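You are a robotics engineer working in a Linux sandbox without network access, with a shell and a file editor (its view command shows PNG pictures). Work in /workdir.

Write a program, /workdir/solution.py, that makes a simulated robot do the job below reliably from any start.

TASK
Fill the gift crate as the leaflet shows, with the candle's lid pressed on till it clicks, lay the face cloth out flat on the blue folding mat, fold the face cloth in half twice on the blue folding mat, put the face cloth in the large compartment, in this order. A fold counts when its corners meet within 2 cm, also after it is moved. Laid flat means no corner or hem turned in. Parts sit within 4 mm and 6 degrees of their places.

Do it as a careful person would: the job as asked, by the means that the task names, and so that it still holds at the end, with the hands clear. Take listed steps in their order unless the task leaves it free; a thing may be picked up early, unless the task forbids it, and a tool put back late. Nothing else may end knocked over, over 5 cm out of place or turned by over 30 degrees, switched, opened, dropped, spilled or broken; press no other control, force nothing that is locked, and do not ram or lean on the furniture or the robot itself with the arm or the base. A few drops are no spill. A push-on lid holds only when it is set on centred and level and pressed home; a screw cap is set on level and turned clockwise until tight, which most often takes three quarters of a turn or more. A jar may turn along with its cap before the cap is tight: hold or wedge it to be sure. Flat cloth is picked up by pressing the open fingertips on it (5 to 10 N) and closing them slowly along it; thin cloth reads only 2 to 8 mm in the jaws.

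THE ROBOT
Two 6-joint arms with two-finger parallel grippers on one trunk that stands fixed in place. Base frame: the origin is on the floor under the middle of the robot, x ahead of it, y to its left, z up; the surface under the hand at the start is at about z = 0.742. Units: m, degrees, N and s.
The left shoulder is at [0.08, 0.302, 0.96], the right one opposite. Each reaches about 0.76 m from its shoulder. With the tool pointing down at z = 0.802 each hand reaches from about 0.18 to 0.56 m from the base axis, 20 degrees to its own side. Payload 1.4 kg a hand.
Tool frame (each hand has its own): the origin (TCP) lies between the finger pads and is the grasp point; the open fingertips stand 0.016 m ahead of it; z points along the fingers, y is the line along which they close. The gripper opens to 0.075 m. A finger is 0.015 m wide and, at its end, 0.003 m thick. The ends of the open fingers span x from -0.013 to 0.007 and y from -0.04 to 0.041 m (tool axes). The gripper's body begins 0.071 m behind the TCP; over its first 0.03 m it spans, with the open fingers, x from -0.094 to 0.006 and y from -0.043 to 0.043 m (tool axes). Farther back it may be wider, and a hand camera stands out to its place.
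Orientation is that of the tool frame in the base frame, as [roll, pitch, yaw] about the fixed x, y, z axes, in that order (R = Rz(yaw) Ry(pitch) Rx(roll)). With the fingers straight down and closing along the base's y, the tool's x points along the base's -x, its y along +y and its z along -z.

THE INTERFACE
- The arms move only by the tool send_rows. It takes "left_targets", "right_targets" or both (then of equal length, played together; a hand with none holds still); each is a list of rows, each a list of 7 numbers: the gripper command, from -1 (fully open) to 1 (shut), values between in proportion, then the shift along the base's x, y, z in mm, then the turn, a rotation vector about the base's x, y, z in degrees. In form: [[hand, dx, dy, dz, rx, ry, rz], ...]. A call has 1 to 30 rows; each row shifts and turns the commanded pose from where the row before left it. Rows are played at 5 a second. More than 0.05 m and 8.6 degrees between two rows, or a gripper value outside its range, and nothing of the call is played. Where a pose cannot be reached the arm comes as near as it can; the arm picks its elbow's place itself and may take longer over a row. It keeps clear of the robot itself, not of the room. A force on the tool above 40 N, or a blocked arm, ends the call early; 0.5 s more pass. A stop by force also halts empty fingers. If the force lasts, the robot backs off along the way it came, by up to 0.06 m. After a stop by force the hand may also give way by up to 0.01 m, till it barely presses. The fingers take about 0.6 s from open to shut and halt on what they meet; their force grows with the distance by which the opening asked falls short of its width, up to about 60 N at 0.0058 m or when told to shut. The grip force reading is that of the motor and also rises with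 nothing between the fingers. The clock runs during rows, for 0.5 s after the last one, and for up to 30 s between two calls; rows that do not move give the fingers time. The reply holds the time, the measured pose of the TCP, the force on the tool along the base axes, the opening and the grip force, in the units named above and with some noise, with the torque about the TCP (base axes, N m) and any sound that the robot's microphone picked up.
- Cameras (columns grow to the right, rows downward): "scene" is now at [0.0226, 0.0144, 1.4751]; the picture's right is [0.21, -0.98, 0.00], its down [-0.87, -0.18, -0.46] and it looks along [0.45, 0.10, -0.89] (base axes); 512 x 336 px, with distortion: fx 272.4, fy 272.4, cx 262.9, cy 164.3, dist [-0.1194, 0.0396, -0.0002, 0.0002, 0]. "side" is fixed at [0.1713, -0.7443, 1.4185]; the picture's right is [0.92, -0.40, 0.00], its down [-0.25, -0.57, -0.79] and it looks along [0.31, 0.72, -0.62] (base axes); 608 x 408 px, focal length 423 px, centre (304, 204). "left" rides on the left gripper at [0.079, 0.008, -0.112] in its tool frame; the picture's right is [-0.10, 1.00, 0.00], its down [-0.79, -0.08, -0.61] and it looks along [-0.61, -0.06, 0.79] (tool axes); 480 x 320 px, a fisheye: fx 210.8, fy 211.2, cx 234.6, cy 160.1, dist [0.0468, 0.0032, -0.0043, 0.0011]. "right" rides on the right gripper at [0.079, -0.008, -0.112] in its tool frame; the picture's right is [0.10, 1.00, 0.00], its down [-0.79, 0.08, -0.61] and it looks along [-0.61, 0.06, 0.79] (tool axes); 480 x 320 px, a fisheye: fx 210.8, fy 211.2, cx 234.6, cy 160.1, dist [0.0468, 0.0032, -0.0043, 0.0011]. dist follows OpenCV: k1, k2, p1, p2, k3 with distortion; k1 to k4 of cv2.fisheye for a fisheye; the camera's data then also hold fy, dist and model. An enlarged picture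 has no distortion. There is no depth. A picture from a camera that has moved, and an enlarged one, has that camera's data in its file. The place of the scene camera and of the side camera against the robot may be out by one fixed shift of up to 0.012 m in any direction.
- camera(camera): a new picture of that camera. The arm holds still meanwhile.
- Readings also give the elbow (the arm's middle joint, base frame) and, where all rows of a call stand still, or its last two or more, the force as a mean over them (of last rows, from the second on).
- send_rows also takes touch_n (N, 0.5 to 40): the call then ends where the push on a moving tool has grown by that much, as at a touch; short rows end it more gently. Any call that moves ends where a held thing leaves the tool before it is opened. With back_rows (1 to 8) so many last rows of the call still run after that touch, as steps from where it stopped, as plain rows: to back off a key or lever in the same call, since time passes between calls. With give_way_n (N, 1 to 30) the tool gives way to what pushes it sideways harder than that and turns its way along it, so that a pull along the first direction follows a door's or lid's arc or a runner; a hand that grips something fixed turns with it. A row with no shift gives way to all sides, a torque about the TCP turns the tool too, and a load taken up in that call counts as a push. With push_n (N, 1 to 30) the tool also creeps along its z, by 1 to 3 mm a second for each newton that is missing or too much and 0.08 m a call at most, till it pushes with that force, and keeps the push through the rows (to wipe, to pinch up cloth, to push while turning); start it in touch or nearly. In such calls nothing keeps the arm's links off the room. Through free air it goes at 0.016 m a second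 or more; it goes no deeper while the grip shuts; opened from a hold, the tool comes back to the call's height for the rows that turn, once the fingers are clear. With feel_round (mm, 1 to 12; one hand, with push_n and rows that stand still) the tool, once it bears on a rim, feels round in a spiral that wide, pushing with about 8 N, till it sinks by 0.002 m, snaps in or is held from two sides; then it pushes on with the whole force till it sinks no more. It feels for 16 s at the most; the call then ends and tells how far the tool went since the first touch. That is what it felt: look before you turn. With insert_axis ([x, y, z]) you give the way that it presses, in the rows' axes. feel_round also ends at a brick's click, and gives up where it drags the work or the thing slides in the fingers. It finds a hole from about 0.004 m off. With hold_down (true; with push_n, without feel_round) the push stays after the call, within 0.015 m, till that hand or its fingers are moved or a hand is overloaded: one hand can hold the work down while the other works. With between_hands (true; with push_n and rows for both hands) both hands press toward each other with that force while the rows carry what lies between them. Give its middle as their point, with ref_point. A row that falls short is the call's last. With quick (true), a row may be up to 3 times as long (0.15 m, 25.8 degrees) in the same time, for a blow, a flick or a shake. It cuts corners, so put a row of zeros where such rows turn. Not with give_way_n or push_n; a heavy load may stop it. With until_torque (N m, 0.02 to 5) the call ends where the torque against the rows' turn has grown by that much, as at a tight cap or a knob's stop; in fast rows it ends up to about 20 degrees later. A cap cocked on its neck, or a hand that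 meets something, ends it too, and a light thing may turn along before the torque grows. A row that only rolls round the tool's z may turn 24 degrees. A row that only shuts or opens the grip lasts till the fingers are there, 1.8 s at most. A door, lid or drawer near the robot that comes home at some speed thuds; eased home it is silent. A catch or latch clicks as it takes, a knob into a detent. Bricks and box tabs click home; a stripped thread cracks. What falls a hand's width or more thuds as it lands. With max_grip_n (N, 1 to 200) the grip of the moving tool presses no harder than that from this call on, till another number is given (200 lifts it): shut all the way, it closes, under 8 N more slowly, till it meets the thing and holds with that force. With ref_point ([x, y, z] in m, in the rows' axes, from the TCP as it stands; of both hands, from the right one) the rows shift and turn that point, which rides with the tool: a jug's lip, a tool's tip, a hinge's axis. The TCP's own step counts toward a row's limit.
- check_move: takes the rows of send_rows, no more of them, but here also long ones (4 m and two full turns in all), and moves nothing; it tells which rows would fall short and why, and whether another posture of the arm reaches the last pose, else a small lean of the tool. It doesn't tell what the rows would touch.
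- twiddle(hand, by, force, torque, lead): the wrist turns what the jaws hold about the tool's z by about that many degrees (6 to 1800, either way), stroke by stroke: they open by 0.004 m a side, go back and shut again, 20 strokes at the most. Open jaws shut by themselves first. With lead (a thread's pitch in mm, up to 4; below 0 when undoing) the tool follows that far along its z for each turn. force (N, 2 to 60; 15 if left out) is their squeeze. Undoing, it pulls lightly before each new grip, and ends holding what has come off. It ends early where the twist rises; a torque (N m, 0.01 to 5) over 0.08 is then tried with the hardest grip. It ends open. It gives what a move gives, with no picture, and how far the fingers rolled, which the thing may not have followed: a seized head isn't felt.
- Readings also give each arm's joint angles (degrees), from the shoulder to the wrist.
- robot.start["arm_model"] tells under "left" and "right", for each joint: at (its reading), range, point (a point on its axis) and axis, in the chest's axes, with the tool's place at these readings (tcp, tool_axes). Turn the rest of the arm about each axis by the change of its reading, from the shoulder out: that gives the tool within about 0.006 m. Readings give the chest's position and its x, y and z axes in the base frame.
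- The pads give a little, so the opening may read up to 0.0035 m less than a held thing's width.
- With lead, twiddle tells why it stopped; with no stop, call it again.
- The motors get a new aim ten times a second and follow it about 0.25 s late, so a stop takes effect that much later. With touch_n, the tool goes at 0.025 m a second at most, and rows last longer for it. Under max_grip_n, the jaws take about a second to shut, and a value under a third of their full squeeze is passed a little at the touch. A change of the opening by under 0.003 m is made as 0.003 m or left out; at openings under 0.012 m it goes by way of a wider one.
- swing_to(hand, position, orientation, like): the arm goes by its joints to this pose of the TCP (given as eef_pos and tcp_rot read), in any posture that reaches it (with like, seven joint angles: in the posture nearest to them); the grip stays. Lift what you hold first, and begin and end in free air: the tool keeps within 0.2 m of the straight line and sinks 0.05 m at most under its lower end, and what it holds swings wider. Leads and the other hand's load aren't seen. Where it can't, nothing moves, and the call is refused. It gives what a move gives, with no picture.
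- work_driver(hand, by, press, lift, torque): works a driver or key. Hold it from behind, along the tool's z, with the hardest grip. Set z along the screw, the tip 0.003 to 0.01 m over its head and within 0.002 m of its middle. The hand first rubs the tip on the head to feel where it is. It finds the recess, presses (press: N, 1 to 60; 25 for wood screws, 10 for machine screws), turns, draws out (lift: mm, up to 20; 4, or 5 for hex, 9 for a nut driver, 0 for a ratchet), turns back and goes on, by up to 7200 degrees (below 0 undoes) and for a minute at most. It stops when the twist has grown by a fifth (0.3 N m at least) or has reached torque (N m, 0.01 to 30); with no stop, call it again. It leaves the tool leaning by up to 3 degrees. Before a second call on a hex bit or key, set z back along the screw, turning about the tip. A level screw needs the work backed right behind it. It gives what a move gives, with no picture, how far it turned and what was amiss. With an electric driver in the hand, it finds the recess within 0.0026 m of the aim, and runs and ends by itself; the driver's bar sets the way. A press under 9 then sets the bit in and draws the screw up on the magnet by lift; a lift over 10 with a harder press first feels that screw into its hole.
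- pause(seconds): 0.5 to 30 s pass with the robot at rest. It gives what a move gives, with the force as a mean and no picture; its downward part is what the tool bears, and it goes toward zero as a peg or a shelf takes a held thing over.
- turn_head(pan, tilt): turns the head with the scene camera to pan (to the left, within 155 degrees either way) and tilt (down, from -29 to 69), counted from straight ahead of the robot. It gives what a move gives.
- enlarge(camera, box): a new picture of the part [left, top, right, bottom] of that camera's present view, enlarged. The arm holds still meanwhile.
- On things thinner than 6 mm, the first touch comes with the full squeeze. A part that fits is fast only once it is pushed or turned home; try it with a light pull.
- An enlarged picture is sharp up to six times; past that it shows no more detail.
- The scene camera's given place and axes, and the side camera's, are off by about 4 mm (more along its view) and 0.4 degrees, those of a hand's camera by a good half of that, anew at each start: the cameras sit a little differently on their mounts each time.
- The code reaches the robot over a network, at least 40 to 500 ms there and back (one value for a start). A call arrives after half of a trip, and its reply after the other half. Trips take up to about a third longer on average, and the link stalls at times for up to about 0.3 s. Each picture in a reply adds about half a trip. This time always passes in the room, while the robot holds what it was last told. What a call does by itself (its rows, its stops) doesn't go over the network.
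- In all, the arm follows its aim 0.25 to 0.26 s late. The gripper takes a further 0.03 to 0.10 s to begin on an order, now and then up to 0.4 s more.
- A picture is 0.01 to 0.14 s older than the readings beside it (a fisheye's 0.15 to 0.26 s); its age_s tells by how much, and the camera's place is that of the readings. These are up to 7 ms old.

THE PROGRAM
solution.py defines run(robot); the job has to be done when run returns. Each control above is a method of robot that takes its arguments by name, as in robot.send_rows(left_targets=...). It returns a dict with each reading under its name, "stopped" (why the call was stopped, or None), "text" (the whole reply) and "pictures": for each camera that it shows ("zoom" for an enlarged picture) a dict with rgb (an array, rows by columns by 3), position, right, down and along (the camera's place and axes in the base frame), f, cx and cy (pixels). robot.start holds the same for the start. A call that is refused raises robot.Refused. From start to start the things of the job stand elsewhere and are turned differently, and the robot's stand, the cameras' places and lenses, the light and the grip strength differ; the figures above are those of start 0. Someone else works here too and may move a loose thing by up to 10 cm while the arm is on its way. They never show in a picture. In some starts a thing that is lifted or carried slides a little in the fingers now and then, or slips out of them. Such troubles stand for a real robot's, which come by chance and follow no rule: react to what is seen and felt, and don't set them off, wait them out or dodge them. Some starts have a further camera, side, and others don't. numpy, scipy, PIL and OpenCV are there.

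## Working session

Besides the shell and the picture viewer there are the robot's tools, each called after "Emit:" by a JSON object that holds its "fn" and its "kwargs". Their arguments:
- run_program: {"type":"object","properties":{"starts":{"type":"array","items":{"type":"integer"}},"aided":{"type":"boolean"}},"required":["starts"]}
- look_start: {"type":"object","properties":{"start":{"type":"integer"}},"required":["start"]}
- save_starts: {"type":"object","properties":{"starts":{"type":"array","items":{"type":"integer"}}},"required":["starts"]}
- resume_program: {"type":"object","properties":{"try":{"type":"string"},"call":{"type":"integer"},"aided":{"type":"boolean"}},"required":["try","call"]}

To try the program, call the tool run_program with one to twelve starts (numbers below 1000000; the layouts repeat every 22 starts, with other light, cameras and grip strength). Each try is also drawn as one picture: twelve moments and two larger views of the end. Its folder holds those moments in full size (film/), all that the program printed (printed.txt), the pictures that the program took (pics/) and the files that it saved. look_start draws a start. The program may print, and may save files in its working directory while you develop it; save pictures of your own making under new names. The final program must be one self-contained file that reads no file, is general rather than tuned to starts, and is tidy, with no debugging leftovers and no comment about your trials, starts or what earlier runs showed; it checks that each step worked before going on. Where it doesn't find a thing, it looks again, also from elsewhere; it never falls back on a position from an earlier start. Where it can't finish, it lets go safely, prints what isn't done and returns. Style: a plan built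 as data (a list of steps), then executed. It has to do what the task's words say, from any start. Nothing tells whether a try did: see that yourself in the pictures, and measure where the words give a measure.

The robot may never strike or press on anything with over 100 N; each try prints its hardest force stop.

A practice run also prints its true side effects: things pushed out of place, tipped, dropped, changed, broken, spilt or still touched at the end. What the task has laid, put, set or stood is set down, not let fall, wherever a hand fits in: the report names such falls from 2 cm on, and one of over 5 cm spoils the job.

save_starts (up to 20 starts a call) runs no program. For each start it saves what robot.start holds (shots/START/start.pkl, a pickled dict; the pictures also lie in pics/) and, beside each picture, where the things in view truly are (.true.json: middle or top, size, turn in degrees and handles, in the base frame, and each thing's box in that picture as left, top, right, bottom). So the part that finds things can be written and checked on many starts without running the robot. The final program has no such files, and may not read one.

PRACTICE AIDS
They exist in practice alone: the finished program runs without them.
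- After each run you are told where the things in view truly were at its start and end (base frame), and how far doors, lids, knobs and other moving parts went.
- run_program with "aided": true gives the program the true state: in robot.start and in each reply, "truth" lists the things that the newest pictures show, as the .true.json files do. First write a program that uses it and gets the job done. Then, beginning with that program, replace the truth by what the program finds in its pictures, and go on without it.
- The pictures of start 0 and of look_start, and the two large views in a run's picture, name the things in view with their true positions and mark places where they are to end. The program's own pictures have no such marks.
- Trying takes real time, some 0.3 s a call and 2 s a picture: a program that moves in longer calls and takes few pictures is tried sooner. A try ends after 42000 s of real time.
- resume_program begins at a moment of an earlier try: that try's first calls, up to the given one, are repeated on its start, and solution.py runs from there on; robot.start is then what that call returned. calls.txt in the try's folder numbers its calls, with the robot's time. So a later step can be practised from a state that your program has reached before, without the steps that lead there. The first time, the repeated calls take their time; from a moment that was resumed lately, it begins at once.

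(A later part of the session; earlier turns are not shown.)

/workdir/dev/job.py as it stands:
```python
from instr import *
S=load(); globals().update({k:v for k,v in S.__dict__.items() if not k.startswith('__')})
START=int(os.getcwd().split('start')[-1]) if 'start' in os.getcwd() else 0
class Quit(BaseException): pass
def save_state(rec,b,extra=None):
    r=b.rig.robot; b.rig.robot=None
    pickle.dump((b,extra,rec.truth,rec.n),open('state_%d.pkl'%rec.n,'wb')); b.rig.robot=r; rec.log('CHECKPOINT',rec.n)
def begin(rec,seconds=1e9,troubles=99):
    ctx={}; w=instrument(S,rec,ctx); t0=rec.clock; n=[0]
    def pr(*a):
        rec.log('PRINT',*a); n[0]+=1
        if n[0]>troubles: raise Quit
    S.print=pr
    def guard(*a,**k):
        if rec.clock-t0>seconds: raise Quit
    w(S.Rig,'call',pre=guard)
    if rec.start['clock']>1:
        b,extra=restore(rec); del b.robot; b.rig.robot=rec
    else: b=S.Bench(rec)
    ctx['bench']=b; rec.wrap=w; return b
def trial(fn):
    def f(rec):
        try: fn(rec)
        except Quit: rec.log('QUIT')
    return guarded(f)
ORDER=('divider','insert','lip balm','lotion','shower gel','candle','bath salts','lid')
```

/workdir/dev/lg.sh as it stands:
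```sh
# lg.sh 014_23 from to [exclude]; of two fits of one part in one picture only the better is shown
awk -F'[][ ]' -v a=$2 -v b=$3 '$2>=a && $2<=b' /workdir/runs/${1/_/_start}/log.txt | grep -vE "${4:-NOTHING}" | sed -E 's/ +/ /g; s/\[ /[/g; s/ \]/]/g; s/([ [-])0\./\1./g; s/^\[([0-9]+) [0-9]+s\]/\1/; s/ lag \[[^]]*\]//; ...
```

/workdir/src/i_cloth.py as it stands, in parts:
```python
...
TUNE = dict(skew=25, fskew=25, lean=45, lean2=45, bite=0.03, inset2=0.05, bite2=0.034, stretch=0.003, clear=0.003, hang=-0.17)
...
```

Emit:
{"fn": "run_program", "kwargs": {"starts": [22,23,24,25,27,30,31,57,35,41,26,38], "aided": true}}

```text
start 22: the program ran to its end; ended at 106 s after 57 calls; force stops 0; side effects: none; picture: runs/016_start22/film.png
truly, at the start (base frame, m): crate divider middle [0.47, -0.42, 0.771], turned -6.0 degrees; cork insert middle [0.565, -0.241, 0.753], turned -93.0 degrees; shower gel bottle middle [0.505, 0.464, 0.781], turned 76.0 degrees; lotion bottle middle [0.594, 0.139, 0.781], turned 96.0 degrees; lip balm stick middle [0.532, 0.416, 0.774], turned -127.0 degrees; bath salts jar middle [0.447, 0.369, 0.771], turned -123.0 degrees; travel candle middle [0.525, 0.34, 0.762], turned -117.0 degrees; candle lid middle [0.573, 0.076, 0.746], turned -23.0 degrees; face cloth middle [0.268, 0.43, 0.761], its own corners [[0.309, 0.496, 0.746], [0.219, 0.451, 0.743], [0.213, 0.299, 0.743], [0.375, 0.462, 0.745]], 34% lying open; blue folding mat top [0.38, 0.065, 0.742], turned -90.0 degrees; large compartment top [0.345, -0.23, 0.745], turned -90.0 degrees; gift crate middle [0.38, -0.23, 0.763], turned -90.0 degrees
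truly, at the end (base frame, m): crate divider middle [0.47, -0.42, 0.771], turned -6.0 degrees; cork insert middle [0.565, -0.241, 0.753], turned -93.0 degrees; shower gel bottle middle [0.505, 0.464, 0.781], turned 76.0 degrees; lotion bottle middle [0.594, 0.139, 0.781], turned 96.0 degrees; lip balm stick middle [0.532, 0.416, 0.774], turned -127.0 degrees; bath salts jar middle [0.447, 0.369, 0.771], turned -123.0 degrees; travel candle middle [0.525, 0.34, 0.762], turned -117.0 degrees; candle lid middle [0.573, 0.076, 0.746], turned -23.0 degrees; face cloth middle [0.268, 0.43, 0.761], its own corners [[0.309, 0.496, 0.746], [0.219, 0.451, 0.743], [0.213, 0.299, 0.743], [0.375, 0.462, 0.745]], 34% lying open; blue folding mat top [0.38, 0.065, 0.742], turned -90.0 degrees; large compartment top [0.345, -0.23, 0.745], turned -90.0 degrees; divider holder middle [0.47, -0.42, 0.748], turned -6.0 degrees; gift crate middle [0.38, -0.23, 0.763], turned -90.0 degrees

start 23: the program ran to its end; ended at 202 s after 140 calls; force stops 0; side effects: none; picture: runs/016_start23/film.png
truly, at the start (base frame, m): crate divider middle [0.518, -0.563, 0.771], turned -19.0 degrees; cork insert middle [0.735, -0.475, 0.753], turned -21.0 degrees; shower gel bottle middle [0.674, 0.194, 0.781], turned 164.0 degrees; lotion bottle middle [0.609, 0.199, 0.781], turned 159.0 degrees; lip balm stick middle [0.59, 0.278, 0.774], turned 96.0 degrees; bath salts jar middle [0.764, 0.165, 0.771], turned 20.0 degrees; travel candle middle [0.686, -0.052, 0.762], turned -70.0 degrees; candle lid middle [0.553, 0.367, 0.746], turned -74.0 degrees; face cloth middle [0.386, 0.28, 0.762], its own corners [[0.428, 0.344, 0.748], [0.336, 0.302, 0.743], [0.338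, 0.146, 0.743], [0.487, 0.314, 0.745]], 33% lying open; blue folding mat top [0.48, -0.085, 0.742], turned -90.0 degrees; large compartment top [0.445, -0.38, 0.745], turned -90.0 degrees; gift crate middle [0.48, -0.38, 0.763], turned -90.0 degrees
truly, at the end (base frame, m): crate divider middle [0.518, -0.563, 0.771], turned -19.0 degrees; cork insert middle [0.735, -0.475, 0.753], turned -21.0 degrees; shower gel bottle middle [0.674, 0.194, 0.781], turned 164.0 degrees; lotion bottle middle [0.609, 0.199, 0.781], turned 159.0 degrees; lip balm stick middle [0.59, 0.278, 0.774], turned 96.0 degrees; bath salts jar middle [0.764, 0.165, 0.771], turned 20.0 degrees; travel candle middle [0.686, -0.052, 0.762], turned -70.0 degrees; candle lid middle [0.553, 0.367, 0.746], turned -74.0 degrees; face cloth middle [0.418, -0.007, 0.754], its own corners [[0.29, 0.01, 0.743], [0.31, 0.004, 0.752], [0.559, 0.006, 0.745], [0.333, 0.043, 0.757]], 38% lying open; blue folding mat top [0.48, -0.085, 0.742], turned -90.0 degrees; large compartment top [0.445, -0.38, 0.745], turned -90.0 degrees; gift crate middle [0.48, -0.38, 0.763], turned -90.0 degrees; divider holder middle [0.518, -0.563, 0.748], turned -19.0 degrees

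start 24: the program ran to its end; ended at 170 s after 119 calls; force stops 0; side effects: none; picture: runs/016_start24/film.png
truly, at the start (base frame, m): crate divider middle [0.449, -0.425, 0.771], turned 16.0 degrees; cork insert middle [0.763, -0.239, 0.753], turned -32.0 degrees; shower gel bottle middle [0.683, 0.18, 0.781], turned -94.0 degrees; lotion bottle middle [0.539, 0.352, 0.781], turned -173.0 degrees; lip balm stick middle [0.556, 0.415, 0.774], turned 67.0 degrees; bath salts jar middle [0.701, 0.359, 0.771], turned -90.0 degrees; travel candle middle [0.635, 0.474, 0.762], turned -21.0 degrees; candle lid middle [0.501, 0.478, 0.746], turned -23.0 degrees; face cloth middle [0.382, 0.375, 0.761], its own corners [[0.411, 0.445, 0.748], [0.327, 0.389, 0.743], [0.354, 0.234, 0.745], [0.475, 0.428, 0.744]], 33% lying open; blue folding mat top [0.48, 0.065, 0.742], turned -90.0 degrees; large compartment top [0.445, -0.23, 0.745], turned -90.0 degrees; gift crate middle [0.48, -0.23, 0.763], turned -90.0 degrees
truly, at the end (base frame, m): crate divider middle [0.449, -0.425, 0.771], turned 16.0 degrees; cork insert middle [0.763, -0.239, 0.753], turned -32.0 degrees; shower gel bottle middle [0.683, 0.18, 0.781], turned -94.0 degrees; lotion bottle middle [0.539, 0.352, 0.781], turned -173.0 degrees; lip balm stick middle [0.556, 0.415, 0.774], turned 67.0 degrees; bath salts jar middle [0.701, 0.359, 0.771], turned -90.0 degrees; travel candle middle [0.635, 0.474, 0.762], turned -21.0 degrees; candle lid middle [0.501, 0.478, 0.746], turned -23.0 degrees; face cloth middle [0.42, 0.163, 0.755], its own corners [[0.347, 0.216, 0.745], [0.352, 0.216, 0.768], [0.351, 0.231, 0.759], [0.345, 0.213, 0.75]], 26% lying open; blue folding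 mat top [0.48, 0.065, 0.742], turned -90.0 degrees; large compartment top [0.445, -0.23, 0.745], turned -90.0 degrees; divider holder middle [0.449, -0.425, 0.748], turned 16.0 degrees; gift crate middle [0.48, -0.23, 0.763], turned -90.0 degrees

start 25: the program ran to its end; ended at 127 s after 95 calls; force stops 1, the hardest at 40 N; side effects: none; picture: runs/016_start25/film.png
truly, at the start (base frame, m): crate divider middle [0.36, -0.335, 0.771], turned 7.0 degrees; cork insert middle [0.632, -0.236, 0.753], turned -86.0 degrees; shower gel bottle middle [0.53, 0.546, 0.781], turned -115.0 degrees; lotion bottle middle [0.652, 0.186, 0.781], turned -167.0 degrees; lip balm stick middle [0.662, 0.047, 0.774], turned 157.0 degrees; bath salts jar middle [0.465, 0.551, 0.771], turned 179.0 degrees; travel candle middle [0.49, 0.371, 0.762], turned -37.0 degrees; candle lid middle [0.644, 0.48, 0.746], turned -135.0 degrees; face cloth middle [0.331, 0.354, 0.763], its own corners [[0.355, 0.427, 0.743], [0.283, 0.362, 0.743], [0.308, 0.214, 0.745], [0.428, 0.409, 0.745]], 33% lying open; blue folding mat top [0.43, 0.115, 0.742], turned -90.0 degrees; large compartment top [0.395, -0.18, 0.745], turned -90.0 degrees; divider holder middle [0.36, -0.335, 0.748], turned 7.0 degrees; gift crate middle [0.43, -0.18, 0.763], turned -90.0 degrees
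truly, at the end (base frame, m): crate divider middle [0.36, -0.335, 0.771], turned 7.0 degrees; cork insert middle [0.632, -0.236, 0.753], turned -86.0 degrees; shower gel bottle middle [0.53, 0.546, 0.781], turned -115.0 degrees; lotion bottle middle [0.652, 0.186, 0.781], turned -167.0 degrees; lip balm stick middle [0.662, 0.047, 0.774], turned 157.0 degrees; bath salts jar middle [0.465, 0.551, 0.771], turned 179.0 degrees; travel candle middle [0.49, 0.371, 0.762], turned -37.0 degrees; candle lid middle [0.644, 0.48, 0.746], turned -135.0 degrees; face cloth middle [0.382, 0.092, 0.749], its own corners [[0.309, 0.221, 0.745], [0.34, -0.052, 0.745], [0.324, -0.05, 0.749], [0.299, 0.221, 0.76]], 52% lying open; blue folding mat top [0.43, 0.115, 0.742], turned -90.0 degrees; large compartment top [0.395, -0.18, 0.745], turned -90.0 degrees; divider holder middle [0.36, -0.335, 0.748], turned 7.0 degrees; gift crate middle [0.43, -0.18, 0.763], turned -90.0 degrees

start 27: the program ran to its end; ended at 201 s after 133 calls; force stops 0; side effects: none; picture: runs/016_start27/film.png
truly, at the start (base frame, m): crate divider middle [0.431, -0.557, 0.771], turned 18.0 degrees; cork insert middle [0.651, -0.485, 0.753], turned 31.0 degrees; shower gel bottle middle [0.52, 0.181, 0.781], turned -59.0 degrees; lotion bottle middle [0.526, 0.246, 0.781], turned 22.0 degrees; lip balm stick middle [0.532, 0.124, 0.774], turned 76.0 degrees; bath salts jar middle [0.586, 0.14, 0.771], turned -144.0 degrees; travel candle middle [0.46, 0.131, 0.762], turned -120.0 degrees; candle lid middle [0.451, 0.233, 0.746], turned -2.0 degrees; face cloth middle [0.263, 0.195, 0.761], its own corners [[0.291, 0.268, 0.747], [0.21, 0.211, 0.743], [0.222,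 0.062, 0.745], [0.36, 0.241, 0.745]], 33% lying open; blue folding mat top [0.38, -0.085, 0.742], turned -90.0 degrees; large compartment top [0.345, -0.38, 0.745], turned -90.0 degrees; gift crate middle [0.38, -0.38, 0.763], turned -90.0 degrees
truly, at the end (base frame, m): crate divider middle [0.431, -0.557, 0.771], turned 18.0 degrees; cork insert middle [0.651, -0.485, 0.753], turned 31.0 degrees; shower gel bottle middle [0.52, 0.181, 0.781], turned -59.0 degrees; lotion bottle middle [0.526, 0.246, 0.781], turned 22.0 degrees; lip balm stick middle [0.532, 0.124, 0.774], turned 76.0 degrees; bath salts jar middle [0.586, 0.14, 0.771], turned -144.0 degrees; travel candle middle [0.46, 0.131, 0.762], turned -120.0 degrees; candle lid middle [0.451, 0.233, 0.746], turned -2.0 degrees; face cloth middle [0.312, -0.005, 0.754], its own corners [[0.24, 0.058, 0.745], [0.249, 0.049, 0.764], [0.251, 0.064, 0.753], [0.238, 0.051, 0.761]], 26% lying open; blue folding mat top [0.38, -0.085, 0.742], turned -90.0 degrees; large compartment top [0.345, -0.38, 0.745], turned -90.0 degrees; gift crate middle [0.38, -0.38, 0.763], turned -90.0 degrees; yellow ribbon spool middle [0.286, 0.845, 0.77], turned -90.0 degrees; purple ribbon spool middle [0.338, 0.845, 0.77], turned -90.0 degrees; leaflet middle [0.732, -0.106, 0.873], turned -89.0 degrees; red ribbon spool middle [0.39, 0.845, 0.77], turned -90.0 degrees

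start 30: the program ran to its end; ended at 119 s after 81 calls; force stops 0; side effects: none; picture: runs/016_start30/film.png
truly, at the start (base frame, m): crate divider middle [0.357, -0.397, 0.771], turned -17.0 degrees; cork insert middle [0.623, -0.045, 0.754], turned -89.0 degrees; shower gel bottle middle [0.52, 0.392, 0.781], turned -69.0 degrees; lotion bottle middle [0.432, 0.498, 0.781], turned -128.0 degrees; lip balm stick middle [0.631, 0.284, 0.774], turned -153.0 degrees; bath salts jar middle [0.499, 0.302, 0.771], turned 121.0 degrees; travel candle middle [0.334, 0.51, 0.762], turned 164.0 degrees; candle lid middle [0.569, 0.304, 0.746], turned -107.0 degrees; face cloth middle [0.335, 0.345, 0.761], its own corners [[0.353, 0.419, 0.745], [0.28, 0.351, 0.743], [0.327, 0.204, 0.745], [0.426, 0.41, 0.744]], 34% lying open; blue folding mat top [0.43, 0.065, 0.742], turned -90.0 degrees; large compartment top [0.395, -0.23, 0.745], turned -90.0 degrees; gift crate middle [0.43, -0.23, 0.763], turned -90.0 degrees
truly, at the end (base frame, m): crate divider middle [0.357, -0.397, 0.771], turned -17.0 degrees; cork insert middle [0.623, -0.045, 0.754], turned -89.0 degrees; shower gel bottle middle [0.52, 0.392, 0.781], turned -69.0 degrees; lotion bottle middle [0.432, 0.498, 0.781], turned -128.0 degrees; lip balm stick middle [0.631, 0.284, 0.774], turned -153.0 degrees; bath salts jar middle [0.499, 0.302, 0.771], turned 121.0 degrees; travel candle middle [0.334, 0.51, 0.762], turned 164.0 degrees; candle lid middle [0.569, 0.304, 0.746], turned -107.0 degrees; face cloth middle [0.444, 0.057, 0.745], its own corners [[0.296, 0.187, 0.745], [0.326, -0.087, 0.746], [0.583, -0.076, 0.747], [0.573, 0.201, 0.75]], 98% lying open;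 blue folding mat top [0.43, 0.065, 0.742], turned -90.0 degrees; large compartment top [0.395, -0.23, 0.745], turned -90.0 degrees; gift crate middle [0.43, -0.23, 0.763], turned -90.0 degrees; divider holder middle [0.357, -0.397, 0.748], turned -17.0 degrees; leaflet middle [0.788, 0.081, 0.873], turned -96.0 degrees

start 31: the program ran to its end; ended at 91 s after 63 calls; force stops 3, the hardest at 40 N; side effects: none; picture: runs/016_start31/film.png
truly, at the start (base frame, m): crate divider middle [0.441, -0.428, 0.771], turned 5.0 degrees; cork insert middle [0.747, -0.381, 0.753], turned -156.0 degrees; shower gel bottle middle [0.566, 0.204, 0.781], turned -168.0 degrees; lotion bottle middle [0.656, 0.24, 0.781], turned 2.0 degrees; lip balm stick middle [0.513, 0.265, 0.774], turned 69.0 degrees; bath salts jar middle [0.589, 0.319, 0.771], turned -40.0 degrees; travel candle middle [0.424, 0.47, 0.762], turned 136.0 degrees; candle lid middle [0.688, 0.123, 0.746], turned -75.0 degrees; face cloth middle [0.386, 0.272, 0.761], its own corners [[0.414, 0.344, 0.748], [0.332, 0.286, 0.743], [0.359, 0.132, 0.745], [0.481, 0.324, 0.745]], 34% lying open; blue folding mat top [0.48, 0.015, 0.742], turned -90.0 degrees; large compartment top [0.445, -0.28, 0.745], turned -90.0 degrees; gift crate middle [0.48, -0.28, 0.763], turned -90.0 degrees; divider holder middle [0.441, -0.428, 0.748], turned 5.0 degrees; yellow ribbon spool middle [0.386, 0.945, 0.77], turned -90.0 degrees
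truly, at the end (base frame, m): crate divider middle [0.441, -0.428, 0.771], turned 5.0 degrees; cork insert middle [0.747, -0.381, 0.753], turned -156.0 degrees; shower gel bottle middle [0.566, 0.204, 0.781], turned -168.0 degrees; lotion bottle middle [0.656, 0.24, 0.781], turned 2.0 degrees; lip balm stick middle [0.513, 0.265, 0.774], turned 69.0 degrees; bath salts jar middle [0.589, 0.319, 0.771], turned -40.0 degrees; travel candle middle [0.424, 0.47, 0.762], turned 136.0 degrees; candle lid middle [0.688, 0.123, 0.746], turned -75.0 degrees; face cloth middle [0.503, 0.033, 0.745], its own corners [[0.373, 0.182, 0.745], [0.359, -0.095, 0.746], [0.631, -0.11, 0.745], [0.646, 0.161, 0.745]], 100% lying open; blue folding mat top [0.48, 0.015, 0.742], turned -90.0 degrees; large compartment top [0.445, -0.28, 0.745], turned -90.0 degrees; gift crate middle [0.48, -0.28, 0.763], turned -90.0 degrees; leaflet middle [0.855, 0.06, 0.873], turned -85.0 degrees; divider holder middle [0.441, -0.428, 0.748], turned 5.0 degrees
EXC Failed: a hand was stopped on its way: stopped in row 5 (right hand): the force on the tool passed its limit at 40 N (the readings are from after the stop); the commanded pose is now the measured one

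start 57: the program ran to its end; ended at 132 s after 93 calls; force stops 0; side effects: none; picture: runs/016_start57/film.png
truly, at the start (base frame, m): crate divider middle [0.524, -0.565, 0.771], turned -5.0 degrees; cork insert middle [0.786, -0.465, 0.753], turned -167.0 degrees; shower gel bottle middle [0.522, 0.387, 0.781], turned -131.0 degrees; lotion bottle middle [0.713, 0.278, 0.781], turned 52.0 degrees; lip balm stick middle [0.703, 0.21, 0.774], turned 68.0 degrees; bath salts jar middle [0.656, 0.131, 0.771], turned -142.0 degrees; travel candle middle [0.592, 0.277, 0.762], turned -68.0 degrees; candle lid middle [0.719, -0.077, 0.746], turned -7.0 degrees; face cloth middle [0.48, 0.156, 0.761], its own corners [[0.507, 0.229, 0.747], [0.427, 0.169, 0.743], [0.452, 0.016, 0.745], [0.577, 0.206, 0.747]], 34% lying open; blue folding mat top [0.53, -0.085, 0.742], turned -90.0 degrees; large compartment top [0.495, -0.38, 0.745], turned -90.0 degrees; gift crate middle [0.53, -0.38, 0.763], turned -90.0 degrees
truly, at the end (base frame, m): crate divider middle [0.524, -0.565, 0.771], turned -5.0 degrees; cork insert middle [0.786, -0.465, 0.753], turned -167.0 degrees; shower gel bottle middle [0.522, 0.387, 0.781], turned -131.0 degrees; lotion bottle middle [0.713, 0.278, 0.781], turned 52.0 degrees; lip balm stick middle [0.703, 0.21, 0.774], turned 68.0 degrees; bath salts jar middle [0.656, 0.131, 0.771], turned -142.0 degrees; travel candle middle [0.592, 0.277, 0.762], turned -68.0 degrees; candle lid middle [0.719, -0.077, 0.746], turned -7.0 degrees; face cloth middle [0.551, -0.007, 0.752], its own corners [[0.416, 0.076, 0.745], [0.52, -0.06, 0.764], [0.57, -0.049, 0.766], [0.69, 0.064, 0.751]], 51% lying open; blue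 folding mat top [0.53, -0.085, 0.742], turned -90.0 degrees; large compartment top [0.495, -0.38, 0.745], turned -90.0 degrees; leaflet middle [0.862, -0.043, 0.873], turned -87.0 degrees; gift crate middle [0.53, -0.38, 0.763], turned -90.0 degrees

start 35: the program ran to its end; ended at 301 s after 226 calls; force stops 0; side effects: none; picture: runs/016_start35/film.png
truly, at the start (base frame, m): crate divider middle [0.524, -0.565, 0.771], turned -5.0 degrees; cork insert middle [0.786, -0.465, 0.753], turned -167.0 degrees; shower gel bottle middle [0.522, 0.387, 0.781], turned -131.0 degrees; lotion bottle middle [0.713, 0.278, 0.781], turned 52.0 degrees; lip balm stick middle [0.703, 0.21, 0.774], turned 68.0 degrees; bath salts jar middle [0.656, 0.131, 0.771], turned -142.0 degrees; travel candle middle [0.592, 0.277, 0.762], turned -68.0 degrees; candle lid middle [0.719, -0.077, 0.746], turned -7.0 degrees; face cloth middle [0.48, 0.156, 0.761], its own corners [[0.507, 0.229, 0.747], [0.427, 0.169, 0.743], [0.452, 0.016, 0.745], [0.577, 0.206, 0.747]], 34% lying open; blue folding mat top [0.53, -0.085, 0.742], turned -90.0 degrees; large compartment top [0.495, -0.38, 0.745], turned -90.0 degrees; gift crate middle [0.53, -0.38, 0.763], turned -90.0 degrees
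truly, at the end (base frame, m): crate divider middle [0.56, -0.393, 0.772], turned 91.0 degrees; cork insert middle [0.726, -0.276, 0.769], turned 173.0 degrees; shower gel bottle middle [0.522, 0.387, 0.781], turned -131.0 degrees; lotion bottle middle [0.713, 0.278, 0.781], turned 52.0 degrees; lip balm stick middle [0.703, 0.21, 0.774], turned 68.0 degrees; bath salts jar middle [0.656, 0.131, 0.771], turned -142.0 degrees; travel candle middle [0.592, 0.277, 0.762], turned -68.0 degrees; candle lid middle [0.719, -0.077, 0.746], turned -7.0 degrees; face cloth middle [0.48, 0.156, 0.761], its own corners [[0.507, 0.229, 0.747], [0.427, 0.169, 0.743], [0.452, 0.016, 0.745], [0.577, 0.206, 0.747]], 34% lying open; blue folding mat top [0.53, -0.085, 0.742], turned -90.0 degrees; large compartment top [0.459, -0.394, 0.745], turned -89.0 degrees; gift crate middle [0.494, -0.393, 0.763], turned -89.0 degrees; divider holder middle [0.524, -0.567, 0.748], turned -4.0 degrees; yellow ribbon spool middle [0.436, 0.845, 0.77], turned -90.0 degrees

start 41: the program ran to its end; ended at 332 s after 209 calls; force stops 0; side effects: none; picture: runs/016_start41/film.png
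truly, at the start (base frame, m): crate divider middle [0.456, -0.486, 0.771], turned -16.0 degrees; cork insert middle [0.679, -0.195, 0.753], turned 92.0 degrees; shower gel bottle middle [0.435, 0.373, 0.781], turned 166.0 degrees; lotion bottle middle [0.525, 0.217, 0.781], turned -53.0 degrees; lip balm stick middle [0.693, 0.071, 0.774], turned 62.0 degrees; bath salts jar middle [0.588, 0.201, 0.771], turned 71.0 degrees; travel candle middle [0.684, 0.227, 0.762], turned 90.0 degrees; candle lid middle [0.783, 0.232, 0.746], turned 122.0 degrees; face cloth middle [0.372, 0.24, 0.761], its own corners [[0.408, 0.311, 0.743], [0.322, 0.257, 0.743], [0.328, 0.104, 0.745], [0.475, 0.279, 0.745]], 34% lying open; blue folding mat top [0.48, -0.035, 0.742], turned -90.0 degrees; large compartment top [0.445, -0.33, 0.745], turned -90.0 degrees; gift crate middle [0.48, -0.33, 0.763], turned -90.0 degrees
truly, at the end (base frame, m): crate divider middle [0.557, -0.326, 0.772], turned -88.0 degrees; cork insert middle [0.593, -0.324, 0.759], turned -89.0 degrees; shower gel bottle middle [0.435, 0.373, 0.781], turned 166.0 degrees; lotion bottle middle [0.525, 0.217, 0.781], turned -53.0 degrees; lip balm stick middle [0.693, 0.071, 0.774], turned 62.0 degrees; bath salts jar middle [0.588, 0.201, 0.771], turned 71.0 degrees; travel candle middle [0.594, -0.393, 0.78], turned -30.0 degrees; candle lid middle [0.594, -0.393, 0.802], turned 38.0 degrees; face cloth middle [0.372, 0.24, 0.761], its own corners [[0.408, 0.311, 0.743], [0.322, 0.257, 0.743], [0.328, 0.104, 0.745], [0.475, 0.279, 0.745]], 34% lying open; blue folding mat top [0.48, -0.035, 0.742], turned -90.0 degrees; large compartment top [0.457, -0.331, 0.745], turned -88.0 degrees; gift crate middle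 [0.492, -0.329, 0.763], turned -88.0 degrees; divider holder middle [0.456, -0.485, 0.748], turned -15.0 degrees; leaflet middle [0.85, -0.071, 0.873], turned -90.0 degrees

start 26: the program ran to its end; ended at 214 s after 138 calls; force stops 0; side effects: none; picture: runs/016_start26/film.png
truly, at the start (base frame, m): crate divider middle [0.415, -0.34, 0.771], turned 13.0 degrees; cork insert middle [0.642, -0.291, 0.753], turned 92.0 degrees; shower gel bottle middle [0.642, 0.187, 0.781], turned -109.0 degrees; lotion bottle middle [0.687, 0.447, 0.781], turned 56.0 degrees; lip balm stick middle [0.506, 0.582, 0.774], turned 130.0 degrees; bath salts jar middle [0.635, 0.273, 0.771], turned 27.0 degrees; travel candle middle [0.491, 0.372, 0.762], turned 54.0 degrees; candle lid middle [0.652, 0.387, 0.746], turned 9.0 degrees; face cloth middle [0.321, 0.353, 0.763], its own corners [[0.355, 0.423, 0.743], [0.277, 0.366, 0.743], [0.286, 0.217, 0.745], [0.427, 0.383, 0.745]], 32% lying open; blue folding mat top [0.43, 0.115, 0.742], turned -90.0 degrees; large compartment top [0.395, -0.18, 0.745], turned -90.0 degrees; gift crate middle [0.43, -0.18, 0.763], turned -90.0 degrees; divider holder middle [0.415, -0.34, 0.748], turned 13.0 degrees
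truly, at the end (base frame, m): crate divider middle [0.496, -0.182, 0.772], turned 90.0 degrees; cork insert middle [0.533, -0.182, 0.759], turned -91.0 degrees; shower gel bottle middle [0.642, 0.187, 0.781], turned -109.0 degrees; lotion bottle middle [0.687, 0.447, 0.781], turned 56.0 degrees; lip balm stick middle [0.506, 0.582, 0.774], turned 130.0 degrees; bath salts jar middle [0.635, 0.273, 0.771], turned 27.0 degrees; travel candle middle [0.532, -0.25, 0.78], turned -47.0 degrees; candle lid middle [0.532, -0.25, 0.801], turned -112.0 degrees; face cloth middle [0.321, 0.353, 0.763], its own corners [[0.355, 0.423, 0.743], [0.277, 0.366, 0.743], [0.286, 0.217, 0.745], [0.427, 0.383, 0.745]], 32% lying open; blue folding mat top [0.43, 0.115, 0.742], turned -90.0 degrees; large compartment top [0.395, -0.181, 0.745], turned -90.0 degrees; divider holder middle [0.415, -0.341, 0.748], turned 14.0 degrees; gift crate middle [0.43, -0.181, 0.763], turned -90.0 degrees

start 38: the program ran to its end; ended at 330 s after 175 calls; force stops 0; side effects: none; picture: runs/016_start38/film.png
truly, at the start (base frame, m): crate divider middle [0.441, -0.536, 0.771], turned 16.0 degrees; cork insert middle [0.72, -0.48, 0.753], turned 91.0 degrees; shower gel bottle middle [0.628, 0.219, 0.781], turned 54.0 degrees; lotion bottle middle [0.685, 0.044, 0.781], turned 51.0 degrees; lip balm stick middle [0.568, 0.139, 0.774], turned 83.0 degrees; bath salts jar middle [0.55, 0.219, 0.771], turned 166.0 degrees; travel candle middle [0.668, 0.104, 0.762], turned -144.0 degrees; candle lid middle [0.722, 0.223, 0.746], turned 1.0 degrees; face cloth middle [0.352, 0.164, 0.761], its own corners [[0.389, 0.231, 0.747], [0.3, 0.182, 0.743], [0.311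, 0.024, 0.744], [0.451, 0.208, 0.744]], 33% lying open; blue folding mat top [0.48, -0.085, 0.742], turned -90.0 degrees; large compartment top [0.445, -0.38, 0.745], turned -90.0 degrees; gift crate middle [0.48, -0.38, 0.763], turned -90.0 degrees
truly, at the end (base frame, m): crate divider middle [0.576, -0.386, 0.772], turned -86.0 degrees; cork insert middle [0.614, -0.384, 0.759], turned -85.0 degrees; shower gel bottle middle [0.628, 0.219, 0.781], turned 54.0 degrees; lotion bottle middle [0.685, 0.044, 0.781], turned 51.0 degrees; lip balm stick middle [0.568, 0.139, 0.774], turned 83.0 degrees; bath salts jar middle [0.55, 0.219, 0.771], turned 166.0 degrees; travel candle middle [0.62, -0.453, 0.781], turned 139.0 degrees; candle lid middle [0.369, -0.069, 0.748], turned -19.0 degrees; face cloth middle [0.352, 0.164, 0.761], its own corners [[0.389, 0.231, 0.747], [0.3, 0.182, 0.743], [0.311, 0.024, 0.744], [0.451, 0.208, 0.744]], 33% lying open; blue folding mat top [0.48, -0.085, 0.742], turned -90.0 degrees; large compartment top [0.476, -0.394, 0.745], turned -86.0 degrees; gift crate middle [0.511, -0.391, 0.763], turned -86.0 degrees; yellow ribbon spool middle [0.386, 0.845, 0.77], turned -90.0 degrees; purple ribbon spool middle [0.438, 0.845, 0.77], turned -90.0 degrees; leaflet middle [0.82, -0.093, 0.873], turned -89.0 degrees
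```

```bash
cd /workdir/dev
for s in 24 27 22; do echo == $s; sh lg.sh 016_$s 24 999 'spot|travel|CHECK' | sed 's/, /,/g'; done
```

```text
== 24
25 CLOTH look [[-69,380,6],[-153,324,1],[-126,169,3],[-5,363,2]] top 57 open .33
25 quad [[-124,421],[-125,170],[-30,211],[-6,364]] area .33 corners [(-6,364,.0),(-66,400,2.8),(-103,424,3.0),(-16
25 PERFORM l .1 [-103,202] -131/-5/17 > [-125,9,7] -105/0/17
27 shift [2,-2]
32 pinched l o 2.7 F [-3 -1 6] tip [-104,194,0]
33 CLOTH pinched [[-69,380,5],[-153,324,1],[-104,191,1],[-5,363,2]] top 56 open .33
34 carried l o 2.6 F [-2 2 ] tip [-125,10,7]
35 CLOTH carried [[-90,303,3],[-168,251,2],[-123,10,6],[41,204,3]] top 43 open .57
36 grip {'left': (0.0226,.0224,.1)}
37 ironed l o 22.4 F [-1 2 1] tip [-124,-31,6]
38 CLOTH ironed [[-90,304,2],[-167,251,2],[-128,-8,4],[41,204,3]] top 44 open .58
42 CLOTH look [[-90,304,2],[-167,251,2],[-128,-8,4],[41,204,3]] top 44 open .58
42 quad [[-137,316],[-127,-5],[-82,25],[40,206]] area .56 corners [(41,205,.1),(-137,316,1.7),(-126,-6,.0)]
42 PERFORM l .4 [5,197] 12/-5/10 > [109,116,7] 45/0/25 | r .4 [-118,30] -97/-5/10 > [109,-116,7] -44/0/32
44 shift [1,2]
45 shift [0,0]
48 pinched l o 4.8 F [4  4] tip [18,202,-1] | r o 2.7 F [-2 -4 7] tip [-120,23,5]
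50 CLOTH pinched [[-87,302,4],[-168,251,2],[-119,20,17],[19,201,8]] top 42 open .57
52 carried l o 3.7 F [-4  5] tip [106,115,4] | r o 2.6 F [- 1 2] tip [106,-115,8]
54 CLOTH carried [[-145,143,3],[-141,-133,4],[103,-119,20],[103,115,12]] top 21 open .97
55 grip {'left': (0.0237,.024,.4),'right': (0.0226,.0226,.1)}
56 ironed l o 24.0 F [2 - -1] tip [140,146,5] | r o 22.6 F [4 3 -1] tip [137,-144,10]
58 CLOTH ironed [[-128,148,3],[-129,-128,4],[147,-137,4],[147,137,10]] top 10 open 1.0
62 CLOTH look [[-127,148,3],[-129,-128,4],[146,-136,9],[147,137,10]] top 10 open 1.0
62 quad [[-126,147],[-127,-126],[150,-135],[152,138]] area .98 corners [(152,138,.0),(-126,147,.1),(-127,-126,.1),
62 PERFORM l 1.6 [126,111] 52/-5/39 > [-102,120,19] -26/45/2 | r 1.6 [126,-108] -55/-5/32 > [-102,-100,19] 33/45/10
64 shift [2,2]
66 shift [4,2]
68 pinched l o 2.7 F [4 1 2] tip [139,116,3] | r o 2.4 F [-6 -2 1] tip [139,-107,7]
70 CLOTH pinched [[-117,147,3],[-120,-129,4],[133,-113,15],[136,120,16]] top 16 open .99
71 carried l o 2.6 F [1 - 1] tip [-105,122,15] | r o 2.4 F [1  2] tip [-106,-103,16]
73 CLOTH carried [[-129,147,3],[-115,-125,4],[-107,-111,23],[-113,121,26]] top 27 open .5
74 grip {'left': (0.0226,.0224,.1),'right': (0.0224,.0223,.0)}
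75 ironed l o 22.4 F [-  -2] tip [-126,150,21] | r o 22.3 F [ 2 -2] tip [-138,-133,18]
77 CLOTH ironed [[-129,147,3],[-119,-130,3],[-121,-125,9],[-131,142,13]] top 16 open .51
81 CLOTH look [[-129,147,3],[-119,-130,3],[-121,-125,9],[-131,142,13]] top 16 open .51
81 quad [[-128,147],[-118,-129],[23,-125],[9,153]] area .49 corners [(9,153,.0),(-128,148,.0),(-118,-129,.1),(23,
81 PERFORM l .4 [-68,-95] -97/-10/17 > [-78,117,27] -97/44/17
83 shift [-2,-3]
85 pinched l o 6.1 F [1 -4 4] tip [-68,-110,4]
86 CLOTH pinched [[-130,137,3],[-103,-137,3],[-107,-137,14],[-133,132,12]] top 19 open .49
87 carried l o 5.4 F [-2 - 1] tip [-74,120,26]
88 CLOTH carried [[-130,138,3],[-106,93,49],[-111,119,56],[-132,134,13]] top 56 open .25
89 grip {'left': (0.0254,.0255,.0)}
90 ironed l o 25.5 F [2  -1] tip [-80,162,28]
91 CLOTH ironed [[-130,138,3],[-127,140,25],[-125,153,17],[-133,134,8]] top 33 open .27
95 CLOTH look [[-130,138,3],[-127,140,25],[-125,153,17],[-133,134,8]] top 33 open .27
95 quad [[-122,155],[-124,9],[18,19],[16,150]] area .26 corners [(16,150,.1),(-121,156,.3),(-124,9,1.0),(18,19,2
95 PERFORM r .1 [-56,52] -85/-16/17 > [-34,-330,15] -89/-10/17
97 shift [0,3]
100 pinched r o 8.7 F [-2 -4 6] tip [-50,42,14]
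101 CLOTH pinched [[-129,130,3],[-125,131,26],[-125,145,17],[-131,125,8]] top 41 open .24
102 PRINT the jaws did not get hold of the face cloth
106 CLOTH look [[-131,143,3],[-127,144,26],[-127,159,17],[-133,139,8]] top 37 open .26
106 quad [[-122,161],[-119,15],[20,31],[16,161]] area .26 corners [(16,161,.1),(-122,161,.4),(-117,14,.9),(21,32,
106 PERFORM r .2 [-54,64] -83/-16/17 > [-34,-330,15] -89/-10/17
108 shift [0,4]
113 pinched r o 8.7 F [-2 -5 9] tip [-48,55,14]
114 CLOTH pinched [[-128,135,3],[-123,134,26],[-124,149,17],[-130,131,8]] top 46 open .23
115 PRINT the jaws did not get hold of the face cloth
119 CLOTH look [[-133,151,3],[-128,151,26],[-129,166,17],[-135,148,8]] top 34 open .26
119 quad [[-125,168],[-112,23],[23,46],[14,177]] area .26 corners [(14,177,.0),(-125,168,.8),(-111,22,1.1),(24,47
119 END wall 992 cpu 9
== 27
27 bath salts q .83 [-.3 .1 .6] .0° err [-.2 .7 .3] lean .0/0
29 CLOTH look [[-89,353,5],[-170,296,1],[-158,147,3],[-20,326,3]] top 58 open .33
29 quad [[-153,373],[-157,148],[-62,172],[-20,326]] area .31 corners [(-20,326,.0),(-115,381,2.8),(-153,373,2.7),(
29 PERFORM l .2 [-48,302] 41/-5/17 > [109,116,7] 44/0/25 | r 1.0 [-133,176] -128/-5/-20 > [109,-116,7] -45/0/25
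31 shift [0,3]
32 shift [-1,3]
37 pinched l o 2.2 F [1 1 ] tip [-43,309,1] | r o 2.6 F [-2 -3 8] tip [-140,177,7]
39 CLOTH pinched [[-89,353,5],[-170,296,1],[-141,176,4],[-35,302,7]] top 57 open .32
41 carried l o 2.2 F [-4 1 1] tip [109,114,7] | r o 2.6 F [-3 -1 1] tip [108,-116,11]
43 CLOTH carried [[-151,130,3],[-145,-147,4],[109,-117,9],[115,108,11]] top 21 open .98
44 grip {'left': (0.0222,.0222,.0),'right': (0.0226,.0226,.1)}
45 ironed l o 22.2 F [-4 2 1] tip [142,146,10] | r o 22.6 F [-5 -1 1] tip [142,-147,11]
47 CLOTH ironed [[-128,150,3],[-129,-125,4],[145,-126,3],[150,146,8]] top 10 open 1.0
51 CLOTH look [[-128,150,3],[-129,-125,4],[145,-126,3],[147,144,12]] top 12 open 1.0
51 quad [[-126,150],[-127,-124],[146,-126],[153,143]] area .98 corners [(153,143,.0),(-126,150,.0),(-127,-124,.2),
51 PERFORM l .3 [126,119] 30/-5/17 > [109,116,7] 44/0/25 | r 2.0 [120,-101] -47/-5/10 > [109,-116,7] -45/0/25
53 shift [0,-2]
54 shift [0,1]
56 pinched l o 2.6 F [4 -1 4] tip [134,122,4] | r o 3.0 F [5 -1 4] tip [126,-104,2]
58 CLOTH pinched [[-116,151,3],[-120,-124,4],[130,-104,5],[135,123,20]] top 20 open .98
60 carried l o 2.6 F [-4 2 1] tip [109,115,9] | r o 3.0 F [-2  1] tip [107,-114,7]
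62 CLOTH carried [[-146,134,3],[-141,-144,4],[110,-113,11],[109,116,24]] top 24 open .97
63 grip {'left': (0.0226,.0226,.1),'right': (0.023,.0229,.2)}
64 ironed l o 22.6 F [-2 2 2] tip [141,144,11] | r o 22.9 F [-4 1 1] tip [147,-145,6]
66 CLOTH ironed [[-147,134,3],[-140,-144,4],[128,-141,3],[129,127,14]] top 14 open .99
70 CLOTH look [[-147,134,3],[-140,-144,4],[132,-140,3],[129,127,14]] top 14 open .99
70 quad [[-145,133],[-138,-143],[133,-140],[134,127]] area .97 corners [(134,127,.1),(-145,133,.0),(-138,-143,.0),
70 PERFORM l .3 [107,104] 37/-5/17 > [109,116,7] 44/0/25 | r 2.1 [108,-114] -45/-5/2 > [109,-116,7] -45/0/25
72 shift [1,-2]
73 shift [-1,0]
76 pinched l o 2.6 F [4  3] tip [116,105,4] | r o 3.0 F [4 - 3] tip [113,-119,1]
78 CLOTH pinched [[-133,134,3],[-131,-142,4],[115,-120,5],[117,109,25]] top 25 open .97
80 carried l o 2.6 F [-4 2 2] tip [110,116,10] | r o 3.0 F [-4  2] tip [108,-113,7]
82 CLOTH carried [[-140,144,3],[-139,-134,4],[110,-114,11],[108,119,30]] top 30 open .96
83 grip {'left': (0.0226,.0226,.0),'right': (0.023,.0229,.1)}
84 ironed l o 22.6 F [-4 3 1] tip [142,146,11] | r o 22.9 F [-4 - 1] tip [146,-144,7]
86 CLOTH ironed [[-141,144,3],[-139,-134,4],[136,-134,3],[137,141,2]] top 7 open .99
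90 CLOTH look [[-141,144,3],[-139,-134,4],[136,-134,3],[136,138,12]] top 12 open .99
90 quad [[-139,142],[-136,-133],[137,-134],[140,138]] area .98 corners [(140,138,.1),(-139,143,.1),(-136,-133,.0),
90 PERFORM l 1.8 [112,113] 30/-5/17 > [-112,117,14] -25/14/25 | r 2.3 [109,-108] -41/-5/10 > [-108,-108,14] 24/14/25
92 shift [0,-2]
94 shift [0,0]
96 pinched l o 4.1 F [5 -1 5] tip [121,115,3] | r o 3.0 F [4  2] tip [115,-112,2]
98 CLOTH pinched [[-127,146,3],[-129,-130,4],[117,-114,5],[120,120,5]] top 16 open .98
99 carried l o 4.1 F [-1 1 1] tip [-109,117,16] | r o 3.0 F [-1 -1 1] tip [-108,-107,14]
101 CLOTH carried [[-127,146,3],[-129,-131,4],[-108,-107,18],[-107,121,16]] top 28 open .5
102 grip {'left': (0.0241,.0241,.1),'right': (0.023,.0229,.0)}
103 ironed l o 24.1 F [-2  1] tip [-142,144,11] | r o 22.9 F [-1  ] tip [-144,-134,10]
105 CLOTH ironed [[-140,147,2],[-132,-131,3],[-136,-129,7],[-146,140,14]] top 16 open .52
109 CLOTH look [[-139,147,3],[-131,-131,4],[-134,-130,16],[-143,138,19]] top 19 open .52
109 quad [[-138,146],[-130,-132],[8,-132],[-2,149]] area .49 corners [(-2,149,.0),(-138,146,.0),(-130,-132,.0),(8,
109 PERFORM r 1.5 [-81,-99] -90/-10/2 > [-89,113,22] -89/14/-4
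111 shift [0,2]
113 pinched r o 7.4 F [- -2 7] tip [-83,-105,3]
114 CLOTH pinched [[-140,138,3],[-113,-135,3],[-122,-125,35],[-143,130,19]] top 35 open .49
115 carried r o 6.7 F [-2 -5 2] tip [-87,111,22]
116 CLOTH carried [[-140,142,3],[-114,82,31],[-121,129,50],[-143,134,20]] top 53 open .26
117 grip {'right': (0.0267,.0266,.1)}
118 ironed r o 26.6 F [-2 -4 ] tip [-91,159,21]
119 CLOTH ironed [[-140,142,3],[-131,132,22],[-129,146,11],[-143,134,19]] top 35 open .27
123 CLOTH look [[-140,142,3],[-131,132,22],[-129,146,11],[-143,134,19]] top 35 open .27
123 quad [[-140,141],[-132,4],[2,12],[14,134]] area .26 corners [(14,133,.2),(-140,141,2.1),(-132,4,.8),(3,12,1.
123 PERFORM r .3 [-66,45] -81/-16/10 > [-34,-330,15] -90/-10/10
125 shift [3,5]
130 pinched r o 8.9 F [-2 -4 6] tip [-63,33,10]
131 CLOTH pinched [[-139,132,3],[-129,123,23],[-128,138,11],[-142,125,19]] top 34 open .24
132 PRINT the jaws did not get hold of the face cloth
133 QUIT
133 END wall 1207 cpu 12
== 22
27 divider q .76 [.7 -.4 -.8] .1° err [1 -.4 -1.2] yaw .3 lean .0/0
29 CLOTH look [[-71,431,4],[-161,386,1],[-167,234,1],[-5,397,3]] top 56 open .34
29 quad [[-123,483],[-166,234],[-68,262],[-6,399]] area .33 corners [(-5,398,.1),(-104,486,2.6),(-166,234,.1)]
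29 PERFORM l 1.2 [-39,381] 38/-5/2 > [104,119,7] -144/0/25 | r 2.3 [-138,260] -135/-5/47 > [106,-118,7] 145/0/25
32 shift [0,4]
34 shift None
34 PRINT the face cloth is no longer where it was
39 CLOTH look [[-71,431,4],[-161,386,1],[-167,234,1],[-5,397,3]] top 56 open .34
39 quad [[-123,483],[-166,234],[-68,262],[-6,399]] area .33 corners [(-5,398,.0),(-104,485,2.6),(-166,234,.1)]
39 PERFORM l 1.2 [-39,380] 39/-5/2 > [104,119,7] -144/0/25 | r 2.3 [-138,260] -135/-5/47 > [106,-118,7] 145/0/25
42 shift [0,3]
43 shift None
43 PRINT the face cloth is no longer where it was
48 CLOTH look [[-71,431,4],[-161,386,1],[-167,234,1],[-5,397,3]] top 56 open .34
48 quad [[-122,484],[-166,234],[-68,262],[-6,399]] area .33 corners [(-5,398,.0),(-104,486,2.6),(-166,234,.1)]
48 PERFORM l 1.2 [-39,381] 38/-5/2 > [104,119,7] -144/0/25 | r 2.3 [-138,260] -135/-5/47 > [106,-118,7] 145/0/25
51 shift [-1,4]
52 shift None
52 PRINT the face cloth is no longer where it was
57 CLOTH look [[-71,431,4],[-161,386,1],[-167,234,1],[-5,397,3]] top 56 open .34
57 quad [[-124,482],[-166,234],[-68,262],[-6,399]] area .33 corners [(-5,398,.0),(-103,485,2.6),(-166,234,.1)]
57 END wall 324 cpu 21
```

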